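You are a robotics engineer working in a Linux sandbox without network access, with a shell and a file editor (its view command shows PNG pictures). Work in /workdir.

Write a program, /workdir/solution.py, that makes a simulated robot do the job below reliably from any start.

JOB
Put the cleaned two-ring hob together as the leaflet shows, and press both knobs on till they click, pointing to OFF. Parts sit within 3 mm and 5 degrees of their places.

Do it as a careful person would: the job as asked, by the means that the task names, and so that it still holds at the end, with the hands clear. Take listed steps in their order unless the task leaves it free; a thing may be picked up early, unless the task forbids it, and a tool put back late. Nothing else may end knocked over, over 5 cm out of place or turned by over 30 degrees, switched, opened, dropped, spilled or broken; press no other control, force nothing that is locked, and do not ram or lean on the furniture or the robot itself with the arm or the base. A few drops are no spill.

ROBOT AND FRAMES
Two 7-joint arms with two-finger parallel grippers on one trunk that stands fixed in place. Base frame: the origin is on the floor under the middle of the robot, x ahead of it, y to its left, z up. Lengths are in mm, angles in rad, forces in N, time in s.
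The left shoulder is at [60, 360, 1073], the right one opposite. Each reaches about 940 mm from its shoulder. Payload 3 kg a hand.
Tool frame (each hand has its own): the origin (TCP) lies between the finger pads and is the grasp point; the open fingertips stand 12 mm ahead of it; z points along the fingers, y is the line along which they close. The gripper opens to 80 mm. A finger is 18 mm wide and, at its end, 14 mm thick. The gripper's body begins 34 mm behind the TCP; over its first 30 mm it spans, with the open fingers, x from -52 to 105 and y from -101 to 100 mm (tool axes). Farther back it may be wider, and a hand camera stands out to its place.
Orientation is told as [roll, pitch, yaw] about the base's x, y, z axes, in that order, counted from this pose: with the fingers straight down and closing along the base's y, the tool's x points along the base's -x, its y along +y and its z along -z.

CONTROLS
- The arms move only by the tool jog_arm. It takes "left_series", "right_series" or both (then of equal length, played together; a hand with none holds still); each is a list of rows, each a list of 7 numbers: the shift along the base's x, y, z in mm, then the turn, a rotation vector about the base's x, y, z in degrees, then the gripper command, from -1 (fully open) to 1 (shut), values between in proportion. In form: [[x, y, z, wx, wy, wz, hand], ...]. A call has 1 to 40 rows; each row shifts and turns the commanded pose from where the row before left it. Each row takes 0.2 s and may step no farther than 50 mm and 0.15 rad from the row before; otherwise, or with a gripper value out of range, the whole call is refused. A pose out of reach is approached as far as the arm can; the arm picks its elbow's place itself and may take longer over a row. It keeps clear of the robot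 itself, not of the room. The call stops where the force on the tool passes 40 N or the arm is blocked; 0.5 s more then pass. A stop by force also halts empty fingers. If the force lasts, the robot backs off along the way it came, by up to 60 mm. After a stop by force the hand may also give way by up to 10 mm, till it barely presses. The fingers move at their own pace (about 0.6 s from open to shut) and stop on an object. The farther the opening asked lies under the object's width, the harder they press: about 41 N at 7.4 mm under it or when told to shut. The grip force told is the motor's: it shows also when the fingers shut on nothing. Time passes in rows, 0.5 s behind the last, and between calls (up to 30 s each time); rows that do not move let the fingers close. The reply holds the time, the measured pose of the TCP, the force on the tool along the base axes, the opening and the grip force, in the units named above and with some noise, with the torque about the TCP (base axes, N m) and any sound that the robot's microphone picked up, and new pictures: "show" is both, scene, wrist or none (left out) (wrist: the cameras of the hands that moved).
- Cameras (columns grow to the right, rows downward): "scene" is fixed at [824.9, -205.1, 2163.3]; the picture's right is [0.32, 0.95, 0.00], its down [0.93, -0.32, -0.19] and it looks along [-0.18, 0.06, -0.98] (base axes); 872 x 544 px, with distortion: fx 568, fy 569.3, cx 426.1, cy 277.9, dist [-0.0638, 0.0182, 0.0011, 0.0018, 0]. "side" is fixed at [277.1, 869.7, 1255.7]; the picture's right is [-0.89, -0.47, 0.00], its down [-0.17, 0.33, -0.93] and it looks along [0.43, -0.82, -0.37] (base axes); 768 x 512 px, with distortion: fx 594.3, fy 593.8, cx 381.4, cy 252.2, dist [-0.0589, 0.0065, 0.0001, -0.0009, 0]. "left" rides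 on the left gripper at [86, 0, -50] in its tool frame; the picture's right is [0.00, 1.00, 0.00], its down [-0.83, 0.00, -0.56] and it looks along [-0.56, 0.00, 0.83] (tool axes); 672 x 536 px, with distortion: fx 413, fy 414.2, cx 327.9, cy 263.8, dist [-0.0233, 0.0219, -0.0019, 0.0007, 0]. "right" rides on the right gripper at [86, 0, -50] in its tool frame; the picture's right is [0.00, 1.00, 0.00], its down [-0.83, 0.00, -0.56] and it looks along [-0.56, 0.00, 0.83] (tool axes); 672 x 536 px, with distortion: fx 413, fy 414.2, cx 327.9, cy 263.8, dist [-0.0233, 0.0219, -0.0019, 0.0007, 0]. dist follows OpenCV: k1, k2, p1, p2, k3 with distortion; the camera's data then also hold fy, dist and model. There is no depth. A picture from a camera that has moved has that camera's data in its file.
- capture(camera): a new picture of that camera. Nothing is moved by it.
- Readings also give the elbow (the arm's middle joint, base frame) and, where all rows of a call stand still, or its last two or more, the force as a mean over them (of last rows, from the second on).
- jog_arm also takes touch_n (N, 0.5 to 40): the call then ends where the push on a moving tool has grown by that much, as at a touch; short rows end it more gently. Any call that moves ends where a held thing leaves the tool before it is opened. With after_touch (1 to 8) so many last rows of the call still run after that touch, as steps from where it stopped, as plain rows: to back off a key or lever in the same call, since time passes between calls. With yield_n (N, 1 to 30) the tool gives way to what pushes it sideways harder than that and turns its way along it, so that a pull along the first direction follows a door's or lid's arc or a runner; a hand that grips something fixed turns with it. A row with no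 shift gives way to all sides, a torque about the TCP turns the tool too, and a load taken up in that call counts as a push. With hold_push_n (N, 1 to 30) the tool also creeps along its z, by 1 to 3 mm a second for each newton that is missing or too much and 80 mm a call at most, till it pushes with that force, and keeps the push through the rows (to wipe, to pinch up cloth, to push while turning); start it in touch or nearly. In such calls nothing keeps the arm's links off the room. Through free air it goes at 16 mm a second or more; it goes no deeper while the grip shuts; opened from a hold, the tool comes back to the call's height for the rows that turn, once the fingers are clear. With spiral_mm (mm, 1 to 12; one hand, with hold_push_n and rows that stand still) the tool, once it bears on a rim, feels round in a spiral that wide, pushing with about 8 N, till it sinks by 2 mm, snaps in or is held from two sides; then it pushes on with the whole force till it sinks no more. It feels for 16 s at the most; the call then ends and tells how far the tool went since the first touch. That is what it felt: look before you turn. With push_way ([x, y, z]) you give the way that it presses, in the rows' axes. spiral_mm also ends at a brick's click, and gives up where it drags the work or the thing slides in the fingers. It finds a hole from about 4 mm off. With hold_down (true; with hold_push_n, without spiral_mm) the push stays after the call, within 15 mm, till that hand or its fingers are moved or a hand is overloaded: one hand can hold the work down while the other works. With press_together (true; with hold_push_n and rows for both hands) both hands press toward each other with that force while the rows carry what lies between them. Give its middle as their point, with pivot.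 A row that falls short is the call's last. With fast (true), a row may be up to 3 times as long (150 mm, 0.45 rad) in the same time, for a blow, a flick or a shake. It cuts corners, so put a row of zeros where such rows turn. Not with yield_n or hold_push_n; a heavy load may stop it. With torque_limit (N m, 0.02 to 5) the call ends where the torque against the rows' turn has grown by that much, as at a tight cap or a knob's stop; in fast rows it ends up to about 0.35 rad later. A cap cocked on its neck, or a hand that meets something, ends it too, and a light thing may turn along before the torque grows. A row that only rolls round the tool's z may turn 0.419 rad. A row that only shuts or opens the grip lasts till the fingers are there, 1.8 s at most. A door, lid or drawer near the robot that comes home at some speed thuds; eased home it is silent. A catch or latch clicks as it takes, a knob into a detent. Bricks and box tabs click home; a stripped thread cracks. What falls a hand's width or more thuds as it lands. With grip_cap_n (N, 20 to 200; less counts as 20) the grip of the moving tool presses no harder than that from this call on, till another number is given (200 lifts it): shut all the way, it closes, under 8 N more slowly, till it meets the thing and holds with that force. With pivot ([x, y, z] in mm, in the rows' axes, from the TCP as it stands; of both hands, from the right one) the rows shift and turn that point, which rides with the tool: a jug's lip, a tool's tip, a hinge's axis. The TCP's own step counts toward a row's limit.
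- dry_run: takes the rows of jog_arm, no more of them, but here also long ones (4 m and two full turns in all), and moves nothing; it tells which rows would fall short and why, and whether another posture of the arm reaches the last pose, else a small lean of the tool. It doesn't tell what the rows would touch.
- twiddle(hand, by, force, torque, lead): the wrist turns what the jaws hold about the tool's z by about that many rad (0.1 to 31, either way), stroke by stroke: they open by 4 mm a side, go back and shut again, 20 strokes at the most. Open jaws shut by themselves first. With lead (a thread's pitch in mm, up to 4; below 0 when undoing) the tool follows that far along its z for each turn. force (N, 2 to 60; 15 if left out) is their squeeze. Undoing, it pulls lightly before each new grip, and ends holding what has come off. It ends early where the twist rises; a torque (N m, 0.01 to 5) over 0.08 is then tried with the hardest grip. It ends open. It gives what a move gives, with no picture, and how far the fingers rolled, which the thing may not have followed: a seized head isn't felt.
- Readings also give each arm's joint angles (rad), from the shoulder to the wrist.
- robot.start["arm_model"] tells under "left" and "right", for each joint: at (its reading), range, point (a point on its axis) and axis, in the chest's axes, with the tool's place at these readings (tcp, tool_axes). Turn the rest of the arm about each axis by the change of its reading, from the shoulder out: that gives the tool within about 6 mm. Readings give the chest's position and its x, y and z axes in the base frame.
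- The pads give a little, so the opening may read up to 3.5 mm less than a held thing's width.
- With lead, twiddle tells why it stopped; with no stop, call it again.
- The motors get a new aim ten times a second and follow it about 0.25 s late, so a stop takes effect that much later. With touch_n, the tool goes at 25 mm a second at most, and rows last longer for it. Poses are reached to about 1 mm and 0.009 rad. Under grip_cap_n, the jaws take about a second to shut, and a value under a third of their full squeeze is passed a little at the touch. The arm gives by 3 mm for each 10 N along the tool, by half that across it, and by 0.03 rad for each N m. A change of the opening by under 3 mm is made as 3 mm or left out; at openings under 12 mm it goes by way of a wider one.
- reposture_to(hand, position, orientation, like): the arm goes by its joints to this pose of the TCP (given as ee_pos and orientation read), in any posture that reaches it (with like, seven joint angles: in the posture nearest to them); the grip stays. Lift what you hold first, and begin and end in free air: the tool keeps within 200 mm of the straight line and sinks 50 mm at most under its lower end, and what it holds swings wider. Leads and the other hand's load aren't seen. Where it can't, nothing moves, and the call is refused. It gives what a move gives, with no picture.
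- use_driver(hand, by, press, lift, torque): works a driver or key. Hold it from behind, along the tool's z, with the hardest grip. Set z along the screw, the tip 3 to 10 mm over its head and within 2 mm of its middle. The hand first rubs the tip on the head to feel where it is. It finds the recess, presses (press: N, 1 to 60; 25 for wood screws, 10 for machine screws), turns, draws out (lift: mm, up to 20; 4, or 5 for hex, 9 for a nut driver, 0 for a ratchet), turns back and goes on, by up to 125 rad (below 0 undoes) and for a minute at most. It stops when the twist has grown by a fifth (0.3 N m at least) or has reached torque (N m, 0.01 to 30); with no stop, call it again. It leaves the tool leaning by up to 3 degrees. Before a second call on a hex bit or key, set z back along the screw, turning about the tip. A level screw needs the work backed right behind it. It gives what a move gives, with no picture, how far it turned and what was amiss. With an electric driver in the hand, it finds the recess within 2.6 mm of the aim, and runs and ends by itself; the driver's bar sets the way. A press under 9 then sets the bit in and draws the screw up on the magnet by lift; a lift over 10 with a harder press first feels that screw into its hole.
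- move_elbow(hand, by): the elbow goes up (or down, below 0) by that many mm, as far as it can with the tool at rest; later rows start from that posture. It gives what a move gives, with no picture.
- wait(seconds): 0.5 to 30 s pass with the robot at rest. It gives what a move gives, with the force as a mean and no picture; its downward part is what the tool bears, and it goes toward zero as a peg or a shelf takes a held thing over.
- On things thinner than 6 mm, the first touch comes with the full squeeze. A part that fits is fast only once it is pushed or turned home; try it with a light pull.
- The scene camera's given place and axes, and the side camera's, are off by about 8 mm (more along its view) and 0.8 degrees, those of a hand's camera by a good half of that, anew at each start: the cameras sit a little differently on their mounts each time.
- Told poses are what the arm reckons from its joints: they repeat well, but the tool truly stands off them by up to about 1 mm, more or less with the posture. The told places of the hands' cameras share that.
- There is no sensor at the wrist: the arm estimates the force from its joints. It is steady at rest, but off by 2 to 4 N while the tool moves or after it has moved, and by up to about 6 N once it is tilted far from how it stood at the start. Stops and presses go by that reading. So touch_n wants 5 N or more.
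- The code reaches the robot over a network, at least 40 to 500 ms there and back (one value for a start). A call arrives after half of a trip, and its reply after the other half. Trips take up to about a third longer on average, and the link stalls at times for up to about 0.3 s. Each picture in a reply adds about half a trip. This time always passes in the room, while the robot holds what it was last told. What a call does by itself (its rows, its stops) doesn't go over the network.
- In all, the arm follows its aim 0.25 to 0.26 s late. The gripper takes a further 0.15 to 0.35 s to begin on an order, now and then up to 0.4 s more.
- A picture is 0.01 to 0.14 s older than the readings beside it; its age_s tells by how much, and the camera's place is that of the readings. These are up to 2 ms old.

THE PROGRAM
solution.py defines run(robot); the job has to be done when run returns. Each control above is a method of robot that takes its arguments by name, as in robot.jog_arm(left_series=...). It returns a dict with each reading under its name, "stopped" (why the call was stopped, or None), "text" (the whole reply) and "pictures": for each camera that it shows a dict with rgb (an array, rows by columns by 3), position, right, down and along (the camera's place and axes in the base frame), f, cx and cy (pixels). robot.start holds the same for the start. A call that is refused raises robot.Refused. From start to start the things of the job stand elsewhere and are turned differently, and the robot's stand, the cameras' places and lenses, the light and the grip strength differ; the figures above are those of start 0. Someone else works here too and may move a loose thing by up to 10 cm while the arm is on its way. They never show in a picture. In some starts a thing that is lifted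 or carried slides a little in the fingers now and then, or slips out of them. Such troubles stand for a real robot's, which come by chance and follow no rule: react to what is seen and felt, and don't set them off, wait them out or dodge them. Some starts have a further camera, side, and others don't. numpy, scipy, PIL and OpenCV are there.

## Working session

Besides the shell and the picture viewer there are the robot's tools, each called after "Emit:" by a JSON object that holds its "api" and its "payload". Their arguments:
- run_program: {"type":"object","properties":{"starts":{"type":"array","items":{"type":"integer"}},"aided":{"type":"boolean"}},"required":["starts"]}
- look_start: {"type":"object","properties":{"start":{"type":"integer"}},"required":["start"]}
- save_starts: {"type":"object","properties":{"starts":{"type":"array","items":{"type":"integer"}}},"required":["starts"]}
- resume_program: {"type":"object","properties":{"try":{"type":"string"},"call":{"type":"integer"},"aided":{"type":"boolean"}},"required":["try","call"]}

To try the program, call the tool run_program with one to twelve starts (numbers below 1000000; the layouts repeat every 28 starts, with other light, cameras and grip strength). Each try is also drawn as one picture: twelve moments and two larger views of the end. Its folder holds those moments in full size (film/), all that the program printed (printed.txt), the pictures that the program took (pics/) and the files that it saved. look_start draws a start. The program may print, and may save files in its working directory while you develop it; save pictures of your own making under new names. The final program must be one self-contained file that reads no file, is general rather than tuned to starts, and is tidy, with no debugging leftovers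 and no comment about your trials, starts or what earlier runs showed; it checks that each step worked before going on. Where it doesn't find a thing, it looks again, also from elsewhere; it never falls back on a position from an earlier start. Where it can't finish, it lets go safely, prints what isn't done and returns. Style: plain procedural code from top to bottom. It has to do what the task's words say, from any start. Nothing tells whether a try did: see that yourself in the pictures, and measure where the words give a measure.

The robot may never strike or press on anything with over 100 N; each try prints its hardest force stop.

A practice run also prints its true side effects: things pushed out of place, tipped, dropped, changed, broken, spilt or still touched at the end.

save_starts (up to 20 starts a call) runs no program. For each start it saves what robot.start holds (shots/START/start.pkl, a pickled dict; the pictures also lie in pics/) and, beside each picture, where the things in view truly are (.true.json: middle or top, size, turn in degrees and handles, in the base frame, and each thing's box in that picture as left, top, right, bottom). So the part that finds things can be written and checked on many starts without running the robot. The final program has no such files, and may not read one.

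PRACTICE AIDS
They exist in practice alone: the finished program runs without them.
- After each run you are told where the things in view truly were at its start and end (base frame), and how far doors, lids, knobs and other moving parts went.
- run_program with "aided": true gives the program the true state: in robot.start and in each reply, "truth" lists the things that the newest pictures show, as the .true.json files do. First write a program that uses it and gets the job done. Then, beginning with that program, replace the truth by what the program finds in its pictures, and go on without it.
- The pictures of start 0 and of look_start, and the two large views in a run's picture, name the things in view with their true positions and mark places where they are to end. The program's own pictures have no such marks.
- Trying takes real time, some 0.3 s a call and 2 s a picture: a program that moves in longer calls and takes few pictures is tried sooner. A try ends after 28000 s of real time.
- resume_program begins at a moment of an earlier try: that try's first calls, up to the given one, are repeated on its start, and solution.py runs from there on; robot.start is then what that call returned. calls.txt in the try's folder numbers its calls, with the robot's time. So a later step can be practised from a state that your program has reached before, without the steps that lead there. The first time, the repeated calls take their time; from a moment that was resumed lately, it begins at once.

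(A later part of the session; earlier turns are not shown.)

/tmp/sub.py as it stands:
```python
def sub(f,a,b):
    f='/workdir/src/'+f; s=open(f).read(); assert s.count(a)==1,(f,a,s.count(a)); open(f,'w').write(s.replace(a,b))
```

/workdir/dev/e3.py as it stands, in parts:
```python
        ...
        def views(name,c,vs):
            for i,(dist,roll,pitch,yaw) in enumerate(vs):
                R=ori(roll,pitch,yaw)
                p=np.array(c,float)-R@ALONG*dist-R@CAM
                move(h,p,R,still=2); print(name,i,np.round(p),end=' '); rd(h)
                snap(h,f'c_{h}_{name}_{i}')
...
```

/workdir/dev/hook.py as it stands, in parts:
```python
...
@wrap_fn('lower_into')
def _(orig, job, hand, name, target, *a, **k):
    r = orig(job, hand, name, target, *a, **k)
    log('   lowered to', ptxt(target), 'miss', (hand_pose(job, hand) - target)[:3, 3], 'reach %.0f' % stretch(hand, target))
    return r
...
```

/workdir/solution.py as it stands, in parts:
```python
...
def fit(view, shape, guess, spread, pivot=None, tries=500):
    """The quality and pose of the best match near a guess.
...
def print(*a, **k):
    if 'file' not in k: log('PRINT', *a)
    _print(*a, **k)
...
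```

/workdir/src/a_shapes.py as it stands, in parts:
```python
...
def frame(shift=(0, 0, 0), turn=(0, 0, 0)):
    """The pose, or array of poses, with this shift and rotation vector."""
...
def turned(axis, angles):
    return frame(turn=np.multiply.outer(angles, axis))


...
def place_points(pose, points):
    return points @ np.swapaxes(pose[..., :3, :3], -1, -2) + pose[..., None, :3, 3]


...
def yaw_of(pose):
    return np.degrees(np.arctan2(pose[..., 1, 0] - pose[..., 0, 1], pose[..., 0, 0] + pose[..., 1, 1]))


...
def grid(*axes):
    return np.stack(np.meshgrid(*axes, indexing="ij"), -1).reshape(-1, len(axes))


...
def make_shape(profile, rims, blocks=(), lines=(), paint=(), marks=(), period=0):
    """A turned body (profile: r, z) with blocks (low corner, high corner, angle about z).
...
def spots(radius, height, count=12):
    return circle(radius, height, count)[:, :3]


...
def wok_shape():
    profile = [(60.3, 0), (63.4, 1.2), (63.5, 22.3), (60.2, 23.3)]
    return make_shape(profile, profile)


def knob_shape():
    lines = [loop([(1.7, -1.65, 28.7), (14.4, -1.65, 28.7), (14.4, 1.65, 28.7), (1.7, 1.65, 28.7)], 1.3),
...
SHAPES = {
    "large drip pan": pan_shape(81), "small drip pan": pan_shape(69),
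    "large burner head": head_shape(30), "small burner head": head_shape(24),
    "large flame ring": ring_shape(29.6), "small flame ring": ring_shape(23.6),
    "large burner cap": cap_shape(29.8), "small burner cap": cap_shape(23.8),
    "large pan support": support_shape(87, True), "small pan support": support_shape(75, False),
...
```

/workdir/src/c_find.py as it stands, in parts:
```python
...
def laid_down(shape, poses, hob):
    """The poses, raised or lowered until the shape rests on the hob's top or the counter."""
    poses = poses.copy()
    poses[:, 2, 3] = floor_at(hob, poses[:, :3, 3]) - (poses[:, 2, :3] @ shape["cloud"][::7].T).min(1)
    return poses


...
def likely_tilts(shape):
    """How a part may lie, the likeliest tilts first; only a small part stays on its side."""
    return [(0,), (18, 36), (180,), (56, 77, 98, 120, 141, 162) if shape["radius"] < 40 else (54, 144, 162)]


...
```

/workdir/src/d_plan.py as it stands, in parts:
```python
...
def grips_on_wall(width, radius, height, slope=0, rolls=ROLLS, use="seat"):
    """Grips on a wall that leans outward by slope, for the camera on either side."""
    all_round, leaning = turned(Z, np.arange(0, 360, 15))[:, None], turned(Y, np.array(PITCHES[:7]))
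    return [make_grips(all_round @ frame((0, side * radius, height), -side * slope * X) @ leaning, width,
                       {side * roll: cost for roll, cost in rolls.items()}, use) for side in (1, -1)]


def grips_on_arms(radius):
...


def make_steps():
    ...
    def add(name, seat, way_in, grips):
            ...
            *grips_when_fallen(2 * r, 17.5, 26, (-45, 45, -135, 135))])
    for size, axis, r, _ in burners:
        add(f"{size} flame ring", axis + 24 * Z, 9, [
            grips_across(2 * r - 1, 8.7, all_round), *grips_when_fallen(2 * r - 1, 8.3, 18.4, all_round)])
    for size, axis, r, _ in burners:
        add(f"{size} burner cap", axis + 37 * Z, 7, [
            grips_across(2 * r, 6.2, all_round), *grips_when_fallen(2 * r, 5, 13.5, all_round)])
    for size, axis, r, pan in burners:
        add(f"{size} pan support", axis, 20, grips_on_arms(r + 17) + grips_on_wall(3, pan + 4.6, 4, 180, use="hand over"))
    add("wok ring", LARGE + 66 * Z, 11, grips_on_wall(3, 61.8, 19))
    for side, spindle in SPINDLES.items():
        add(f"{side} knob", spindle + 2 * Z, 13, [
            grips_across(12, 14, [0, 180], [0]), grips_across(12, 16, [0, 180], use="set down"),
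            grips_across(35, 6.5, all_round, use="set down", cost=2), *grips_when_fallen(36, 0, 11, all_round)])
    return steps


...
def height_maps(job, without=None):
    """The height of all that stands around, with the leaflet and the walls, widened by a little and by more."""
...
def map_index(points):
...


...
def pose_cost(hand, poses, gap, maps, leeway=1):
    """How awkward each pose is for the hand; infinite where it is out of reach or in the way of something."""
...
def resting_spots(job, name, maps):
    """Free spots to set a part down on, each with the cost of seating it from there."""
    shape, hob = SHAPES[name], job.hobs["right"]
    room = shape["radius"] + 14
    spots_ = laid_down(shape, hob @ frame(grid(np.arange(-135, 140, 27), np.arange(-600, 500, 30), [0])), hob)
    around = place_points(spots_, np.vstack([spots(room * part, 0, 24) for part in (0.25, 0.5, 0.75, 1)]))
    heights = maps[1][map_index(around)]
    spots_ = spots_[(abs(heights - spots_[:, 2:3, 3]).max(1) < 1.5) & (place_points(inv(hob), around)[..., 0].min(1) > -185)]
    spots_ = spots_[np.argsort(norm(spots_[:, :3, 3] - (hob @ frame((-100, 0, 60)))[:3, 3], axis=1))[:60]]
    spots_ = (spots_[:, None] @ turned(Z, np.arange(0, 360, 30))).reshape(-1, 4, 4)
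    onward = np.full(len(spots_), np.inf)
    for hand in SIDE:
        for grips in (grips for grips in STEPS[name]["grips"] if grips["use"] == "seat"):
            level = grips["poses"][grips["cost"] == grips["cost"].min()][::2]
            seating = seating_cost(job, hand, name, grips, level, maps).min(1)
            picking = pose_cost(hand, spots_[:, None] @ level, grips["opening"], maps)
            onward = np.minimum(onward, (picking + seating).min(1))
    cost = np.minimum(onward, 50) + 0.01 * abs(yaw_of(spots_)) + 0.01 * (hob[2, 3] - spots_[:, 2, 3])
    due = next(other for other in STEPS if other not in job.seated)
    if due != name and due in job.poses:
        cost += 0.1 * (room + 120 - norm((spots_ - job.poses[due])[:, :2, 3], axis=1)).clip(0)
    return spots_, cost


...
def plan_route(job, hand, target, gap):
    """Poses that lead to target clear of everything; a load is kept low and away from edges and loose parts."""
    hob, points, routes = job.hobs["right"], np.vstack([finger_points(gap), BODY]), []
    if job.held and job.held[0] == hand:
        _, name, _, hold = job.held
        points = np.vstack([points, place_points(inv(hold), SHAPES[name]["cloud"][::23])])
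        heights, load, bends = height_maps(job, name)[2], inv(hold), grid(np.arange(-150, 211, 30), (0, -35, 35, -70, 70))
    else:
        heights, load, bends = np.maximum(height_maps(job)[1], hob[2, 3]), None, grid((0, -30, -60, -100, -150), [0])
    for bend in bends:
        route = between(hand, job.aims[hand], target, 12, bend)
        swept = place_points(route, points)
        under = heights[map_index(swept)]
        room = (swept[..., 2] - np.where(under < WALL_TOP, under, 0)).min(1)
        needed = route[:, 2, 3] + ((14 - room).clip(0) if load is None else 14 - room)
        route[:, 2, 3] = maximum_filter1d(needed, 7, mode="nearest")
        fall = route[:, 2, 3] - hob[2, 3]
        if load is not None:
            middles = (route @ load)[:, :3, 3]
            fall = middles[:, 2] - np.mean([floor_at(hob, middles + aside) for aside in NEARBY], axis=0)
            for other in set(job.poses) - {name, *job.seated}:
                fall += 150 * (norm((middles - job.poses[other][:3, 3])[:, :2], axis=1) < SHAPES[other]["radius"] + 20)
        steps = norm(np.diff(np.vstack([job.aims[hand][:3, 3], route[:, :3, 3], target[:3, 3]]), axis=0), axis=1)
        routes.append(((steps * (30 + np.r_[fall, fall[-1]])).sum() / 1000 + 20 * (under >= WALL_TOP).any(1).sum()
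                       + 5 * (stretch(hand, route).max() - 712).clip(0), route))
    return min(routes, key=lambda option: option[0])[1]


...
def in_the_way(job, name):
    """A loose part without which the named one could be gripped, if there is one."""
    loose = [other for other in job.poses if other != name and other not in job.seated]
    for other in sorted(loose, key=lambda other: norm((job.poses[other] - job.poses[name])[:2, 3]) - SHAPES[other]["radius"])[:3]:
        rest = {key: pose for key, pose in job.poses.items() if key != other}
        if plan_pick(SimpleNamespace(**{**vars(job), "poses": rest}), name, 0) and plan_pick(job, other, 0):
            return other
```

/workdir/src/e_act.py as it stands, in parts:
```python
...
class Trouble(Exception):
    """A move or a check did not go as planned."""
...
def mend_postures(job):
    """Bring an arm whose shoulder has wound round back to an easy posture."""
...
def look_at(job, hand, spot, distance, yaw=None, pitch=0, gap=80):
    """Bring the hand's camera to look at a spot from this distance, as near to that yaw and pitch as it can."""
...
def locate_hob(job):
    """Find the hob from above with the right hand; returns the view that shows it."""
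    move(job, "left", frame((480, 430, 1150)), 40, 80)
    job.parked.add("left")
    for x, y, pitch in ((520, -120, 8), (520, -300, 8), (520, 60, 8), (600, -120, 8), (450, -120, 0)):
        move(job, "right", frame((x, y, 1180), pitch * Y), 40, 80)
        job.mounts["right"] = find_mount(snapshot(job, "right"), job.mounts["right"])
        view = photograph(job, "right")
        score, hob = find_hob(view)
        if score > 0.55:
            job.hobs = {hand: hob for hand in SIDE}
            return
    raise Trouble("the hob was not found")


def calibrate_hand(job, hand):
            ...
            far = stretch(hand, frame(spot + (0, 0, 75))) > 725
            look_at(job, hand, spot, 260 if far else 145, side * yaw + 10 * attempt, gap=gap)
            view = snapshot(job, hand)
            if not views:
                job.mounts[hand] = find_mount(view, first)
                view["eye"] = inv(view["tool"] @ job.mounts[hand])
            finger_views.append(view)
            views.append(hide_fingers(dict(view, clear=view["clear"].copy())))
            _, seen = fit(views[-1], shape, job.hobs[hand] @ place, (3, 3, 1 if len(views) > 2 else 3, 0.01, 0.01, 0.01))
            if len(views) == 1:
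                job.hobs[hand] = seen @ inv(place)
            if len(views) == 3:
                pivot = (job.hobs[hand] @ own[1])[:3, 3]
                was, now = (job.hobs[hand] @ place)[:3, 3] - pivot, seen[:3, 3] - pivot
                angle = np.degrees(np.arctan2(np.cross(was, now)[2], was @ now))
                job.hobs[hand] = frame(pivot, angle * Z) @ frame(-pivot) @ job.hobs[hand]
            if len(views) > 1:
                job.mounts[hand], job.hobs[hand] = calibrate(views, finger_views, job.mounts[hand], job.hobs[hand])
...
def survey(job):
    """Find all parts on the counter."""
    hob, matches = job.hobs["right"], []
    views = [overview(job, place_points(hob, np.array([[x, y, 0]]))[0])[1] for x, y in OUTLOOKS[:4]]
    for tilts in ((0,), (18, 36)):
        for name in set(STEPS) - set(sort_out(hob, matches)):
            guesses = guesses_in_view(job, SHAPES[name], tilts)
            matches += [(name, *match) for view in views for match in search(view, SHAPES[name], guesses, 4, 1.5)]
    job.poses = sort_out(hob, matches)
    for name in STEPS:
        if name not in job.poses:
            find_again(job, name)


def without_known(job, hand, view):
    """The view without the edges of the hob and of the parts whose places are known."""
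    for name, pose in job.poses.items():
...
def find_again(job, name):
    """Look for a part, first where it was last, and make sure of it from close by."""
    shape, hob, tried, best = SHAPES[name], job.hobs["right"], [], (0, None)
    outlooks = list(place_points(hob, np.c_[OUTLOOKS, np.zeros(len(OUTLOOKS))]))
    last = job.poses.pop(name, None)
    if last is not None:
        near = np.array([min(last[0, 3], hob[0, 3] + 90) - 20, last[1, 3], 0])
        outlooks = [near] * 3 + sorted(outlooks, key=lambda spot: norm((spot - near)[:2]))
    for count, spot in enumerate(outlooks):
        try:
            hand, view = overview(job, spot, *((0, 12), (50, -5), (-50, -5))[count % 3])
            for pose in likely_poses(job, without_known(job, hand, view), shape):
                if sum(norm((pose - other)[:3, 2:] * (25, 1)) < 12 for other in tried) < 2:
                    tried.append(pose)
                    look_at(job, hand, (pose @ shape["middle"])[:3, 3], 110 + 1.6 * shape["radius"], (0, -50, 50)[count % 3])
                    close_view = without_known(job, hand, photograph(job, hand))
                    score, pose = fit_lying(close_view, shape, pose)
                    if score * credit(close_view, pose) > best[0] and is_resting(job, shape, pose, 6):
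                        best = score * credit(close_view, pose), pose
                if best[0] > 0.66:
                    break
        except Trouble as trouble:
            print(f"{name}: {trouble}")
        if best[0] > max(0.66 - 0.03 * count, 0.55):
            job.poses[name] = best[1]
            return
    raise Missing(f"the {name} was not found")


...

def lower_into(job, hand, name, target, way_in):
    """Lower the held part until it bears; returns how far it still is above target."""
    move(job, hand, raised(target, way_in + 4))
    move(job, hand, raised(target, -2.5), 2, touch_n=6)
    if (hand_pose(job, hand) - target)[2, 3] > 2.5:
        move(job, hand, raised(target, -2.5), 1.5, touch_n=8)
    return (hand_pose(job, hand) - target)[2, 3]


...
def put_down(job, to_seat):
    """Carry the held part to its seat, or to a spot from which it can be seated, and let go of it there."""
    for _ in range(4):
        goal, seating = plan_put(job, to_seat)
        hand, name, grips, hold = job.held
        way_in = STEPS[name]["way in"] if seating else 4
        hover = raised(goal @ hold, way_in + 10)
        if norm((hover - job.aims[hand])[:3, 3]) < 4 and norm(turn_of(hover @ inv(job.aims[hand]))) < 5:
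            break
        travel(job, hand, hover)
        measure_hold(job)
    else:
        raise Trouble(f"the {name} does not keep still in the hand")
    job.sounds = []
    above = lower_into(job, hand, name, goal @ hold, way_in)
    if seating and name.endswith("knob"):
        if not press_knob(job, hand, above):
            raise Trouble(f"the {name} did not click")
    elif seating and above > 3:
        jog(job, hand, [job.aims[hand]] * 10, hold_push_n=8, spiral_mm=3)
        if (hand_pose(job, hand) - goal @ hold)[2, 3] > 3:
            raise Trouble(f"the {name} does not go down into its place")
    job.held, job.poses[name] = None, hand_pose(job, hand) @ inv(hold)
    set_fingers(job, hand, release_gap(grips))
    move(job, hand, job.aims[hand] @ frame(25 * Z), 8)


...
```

```bash
cd /workdir; cat > /tmp/e1.py <<'EOF'
exec(open('/tmp/sub.py').read())
sub('a_shapes.py','''    return make_shape(profile, profile)


def knob''','''    return dict(make_shape(profile, profile), same_both_ways_up=True)


def knob''')
sub('c_find.py','''    return [(0,), (18, 36), (180,), (56,''','''    if "same_both_ways_up" in shape:
        return [(0,), (18, 36), (54, 90)]
    return [(0,), (18, 36), (180,), (56,''')
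sub('e_act.py','''        else:
            find_again(job, name)
    else:
        raise Trouble(f"the {name} was not seen well''','''        else:
            find_again(job, name)
            mend_postures(job)
    else:
        raise Trouble(f"the {name} was not seen well''')
sub('d_plan.py','''        add(f"{size} pan support", axis, 20, grips_on_arms(r + 17) + grips_on_wall(3, pan + 4.6, 4, 180, use="hand over"))
''','''        add(f"{size} pan support", axis, 20, [
            *grips_on_arms(r + 17), *grips_on_wall(3, pan + 4.6, 4, 180, use="hand over")])
''')
sub('d_plan.py','''    spots_ = laid_down(shape, hob @ frame(grid(np.arange(-135, 140, 27), np.arange(-600, 500, 30), [0])), hob)
    around = place_points(spots_, np.vstack([spots(room * part, 0, 24) for part in (0.25, 0.5, 0.75, 1)]))
    heights = maps[1][map_index(around)]
    spots_ = spots_[(abs(heights - spots_[:, 2:3, 3]).max(1) < 1.5) & (place_points(inv(hob), around)[..., 0].min(1) > -185)]
    spots_ = spots_[np.argsort(norm(spots_[:, :3, 3] - (hob @ frame((-100, 0, 60)))[:3, 3], axis=1))[:60]]
    spots_ = (spots_[:, None] @ turned(Z, np.arange(0, 360, 30))).reshape(-1, 4, 4)
    onward = np.full(len(spots_), np.inf)
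''','''    free = laid_down(shape, hob @ frame(grid(np.arange(-135, 140, 27), np.arange(-600, 500, 30), [0])), hob)
    around = place_points(free, np.vstack([spots(room * part, 0, 24) for part in (0.25, 0.5, 0.75, 1)]))
    flat = abs(maps[1][map_index(around)] - free[:, 2:3, 3]).max(1) < 1.5
    free = free[flat & (place_points(inv(hob), around)[..., 0].min(1) > -185)]
    free = free[np.argsort(norm(free[:, :3, 3] - (hob @ frame((-100, 0, 60)))[:3, 3], axis=1))[:60]]
    free = (free[:, None] @ turned(Z, np.arange(0, 360, 30))).reshape(-1, 4, 4)
    onward = np.full(len(free), np.inf)
''')
sub('d_plan.py','''pose_cost(hand, spots_[:, None] @ level''','''pose_cost(hand, free[:, None] @ level''')
sub('d_plan.py','''0.01 * abs(yaw_of(spots_)) + 0.01 * (hob[2, 3] - spots_[:, 2, 3])''','''0.01 * abs(yaw_of(free)) + 0.01 * (hob[2, 3] - free[:, 2, 3])''')
sub('d_plan.py','''norm((spots_ - job.poses[due])[:, :2, 3], axis=1)).clip(0)
    return spots_, cost''','''norm((free - job.poses[due])[:, :2, 3], axis=1)).clip(0)
    return free, cost''')
sub('d_plan.py','''        heights, load, bends = height_maps(job, name)[2], inv(hold), grid(np.arange(-150, 211, 30), (0, -35, 35, -70, 70))
    else:
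        heights, load, bends = np.maximum(height_maps(job)[1], hob[2, 3]), None, grid((0, -30, -60, -100, -150), [0])
''','''        heights, load = height_maps(job, name)[2], inv(hold)
        bends = grid(np.arange(-150, 211, 30), (0, -35, 35, -70, 70))
    else:
        heights, load = np.maximum(height_maps(job)[1], hob[2, 3]), None
        bends = grid((0, -30, -60, -100, -150), [0])
''')
sub('d_plan.py','''    loose = [other for other in job.poses if other != name and other not in job.seated]
    for other in sorted(loose, key=lambda other: norm((job.poses[other] - job.poses[name])[:2, 3]) - SHAPES[other]["radius"])[:3]:
''','''    distance = {other: norm((pose - job.poses[name])[:2, 3]) - SHAPES[other]["radius"]
                for other, pose in job.poses.items() if other != name and other not in job.seated}
    for other in sorted(distance, key=distance.get)[:3]:
''')
sub('e_act.py','''            _, seen = fit(views[-1], shape, job.hobs[hand] @ place, (3, 3, 1 if len(views) > 2 else 3, 0.01, 0.01, 0.01))
''','''            height_doubt = 1 if len(views) > 2 else 3
            _, seen = fit(views[-1], shape, job.hobs[hand] @ place, (3, 3, height_doubt, 0.01, 0.01, 0.01))
''')
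sub('e_act.py','''                    look_at(job, hand, (pose @ shape["middle"])[:3, 3], 110 + 1.6 * shape["radius"], (0, -50, 50)[count % 3])
''','''                    middle = (pose @ shape["middle"])[:3, 3]
                    look_at(job, hand, middle, 110 + 1.6 * shape["radius"], (0, -50, 50)[count % 3])
''')
sub('e_act.py','''    """Find the hob from above with the right hand; returns the view that shows it."""''','''    """Find the hob from above with the right hand."""''')
EOF
python3 /tmp/e1.py; cat src/[a-e]_*.py > solution.py; awk 'length>120{print FILENAME": "FNR": "length}' solution.py
cat > /tmp/unused.py <<'EOF'
import ast,collections
t=ast.parse(open('/workdir/solution.py').read())
loads=collections.Counter(n.id for n in ast.walk(t) if isinstance(n,ast.Name) and isinstance(n.ctx,ast.Load))
for n in t.body:
    names=[]
    if isinstance(n,(ast.FunctionDef,ast.ClassDef)): names=[n.name]
    elif isinstance(n,ast.Assign): names=[m.id for x in n.targets for m in ast.walk(x) if isinstance(m,ast.Name)]
    elif isinstance(n,(ast.Import,ast.ImportFrom)): names=[a.asname or a.name for a in n.names]
    for x in names:
        if not loads[x]: print('unused global',x)
for f in ast.walk(t):
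    if isinstance(f,ast.FunctionDef):
        l={n.id for n in ast.walk(f) if isinstance(n,ast.Name) and isinstance(n.ctx,ast.Load)}
        s={n.id for n in ast.walk(f) if isinstance(n,ast.Name) and isinstance(n.ctx,ast.Store)}|{a.arg for a in f.args.args}
        if s-l-{'_'}: print(f.name,'unused',s-l-{'_'})
EOF
python3 /tmp/unused.py; python3 -c "import solution"
```

```text
unused global run
lower_into unused {'name'}
```

```bash
cd /workdir; cat > /tmp/e1.py <<'EOF'
exec(open('/tmp/sub.py').read())
sub('e_act.py','def lower_into(job, hand, name, target, way_in):','def lower_into(job, hand, target, way_in):')
sub('e_act.py','lower_into(job, hand, name, goal @ hold, way_in)','lower_into(job, hand, goal @ hold, way_in)')
s=open('/workdir/dev/hook.py').read()
s=s.replace('''def _(orig, job, hand, name, target, *a, **k):
    r = orig(job, hand, name, target, *a, **k)''','''def _(orig, job, hand, target, *a, **k):
    r = orig(job, hand, target, *a, **k)''')
open('/workdir/dev/hook.py','w').write(s)
EOF
python3 /tmp/e1.py; cat src/[a-e]_*.py > solution.py; python3 /tmp/unused.py; python3 -c "import solution"; mkdir -p keep; cp solution.py keep/clean_v1.py
```

```text
unused global run
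```

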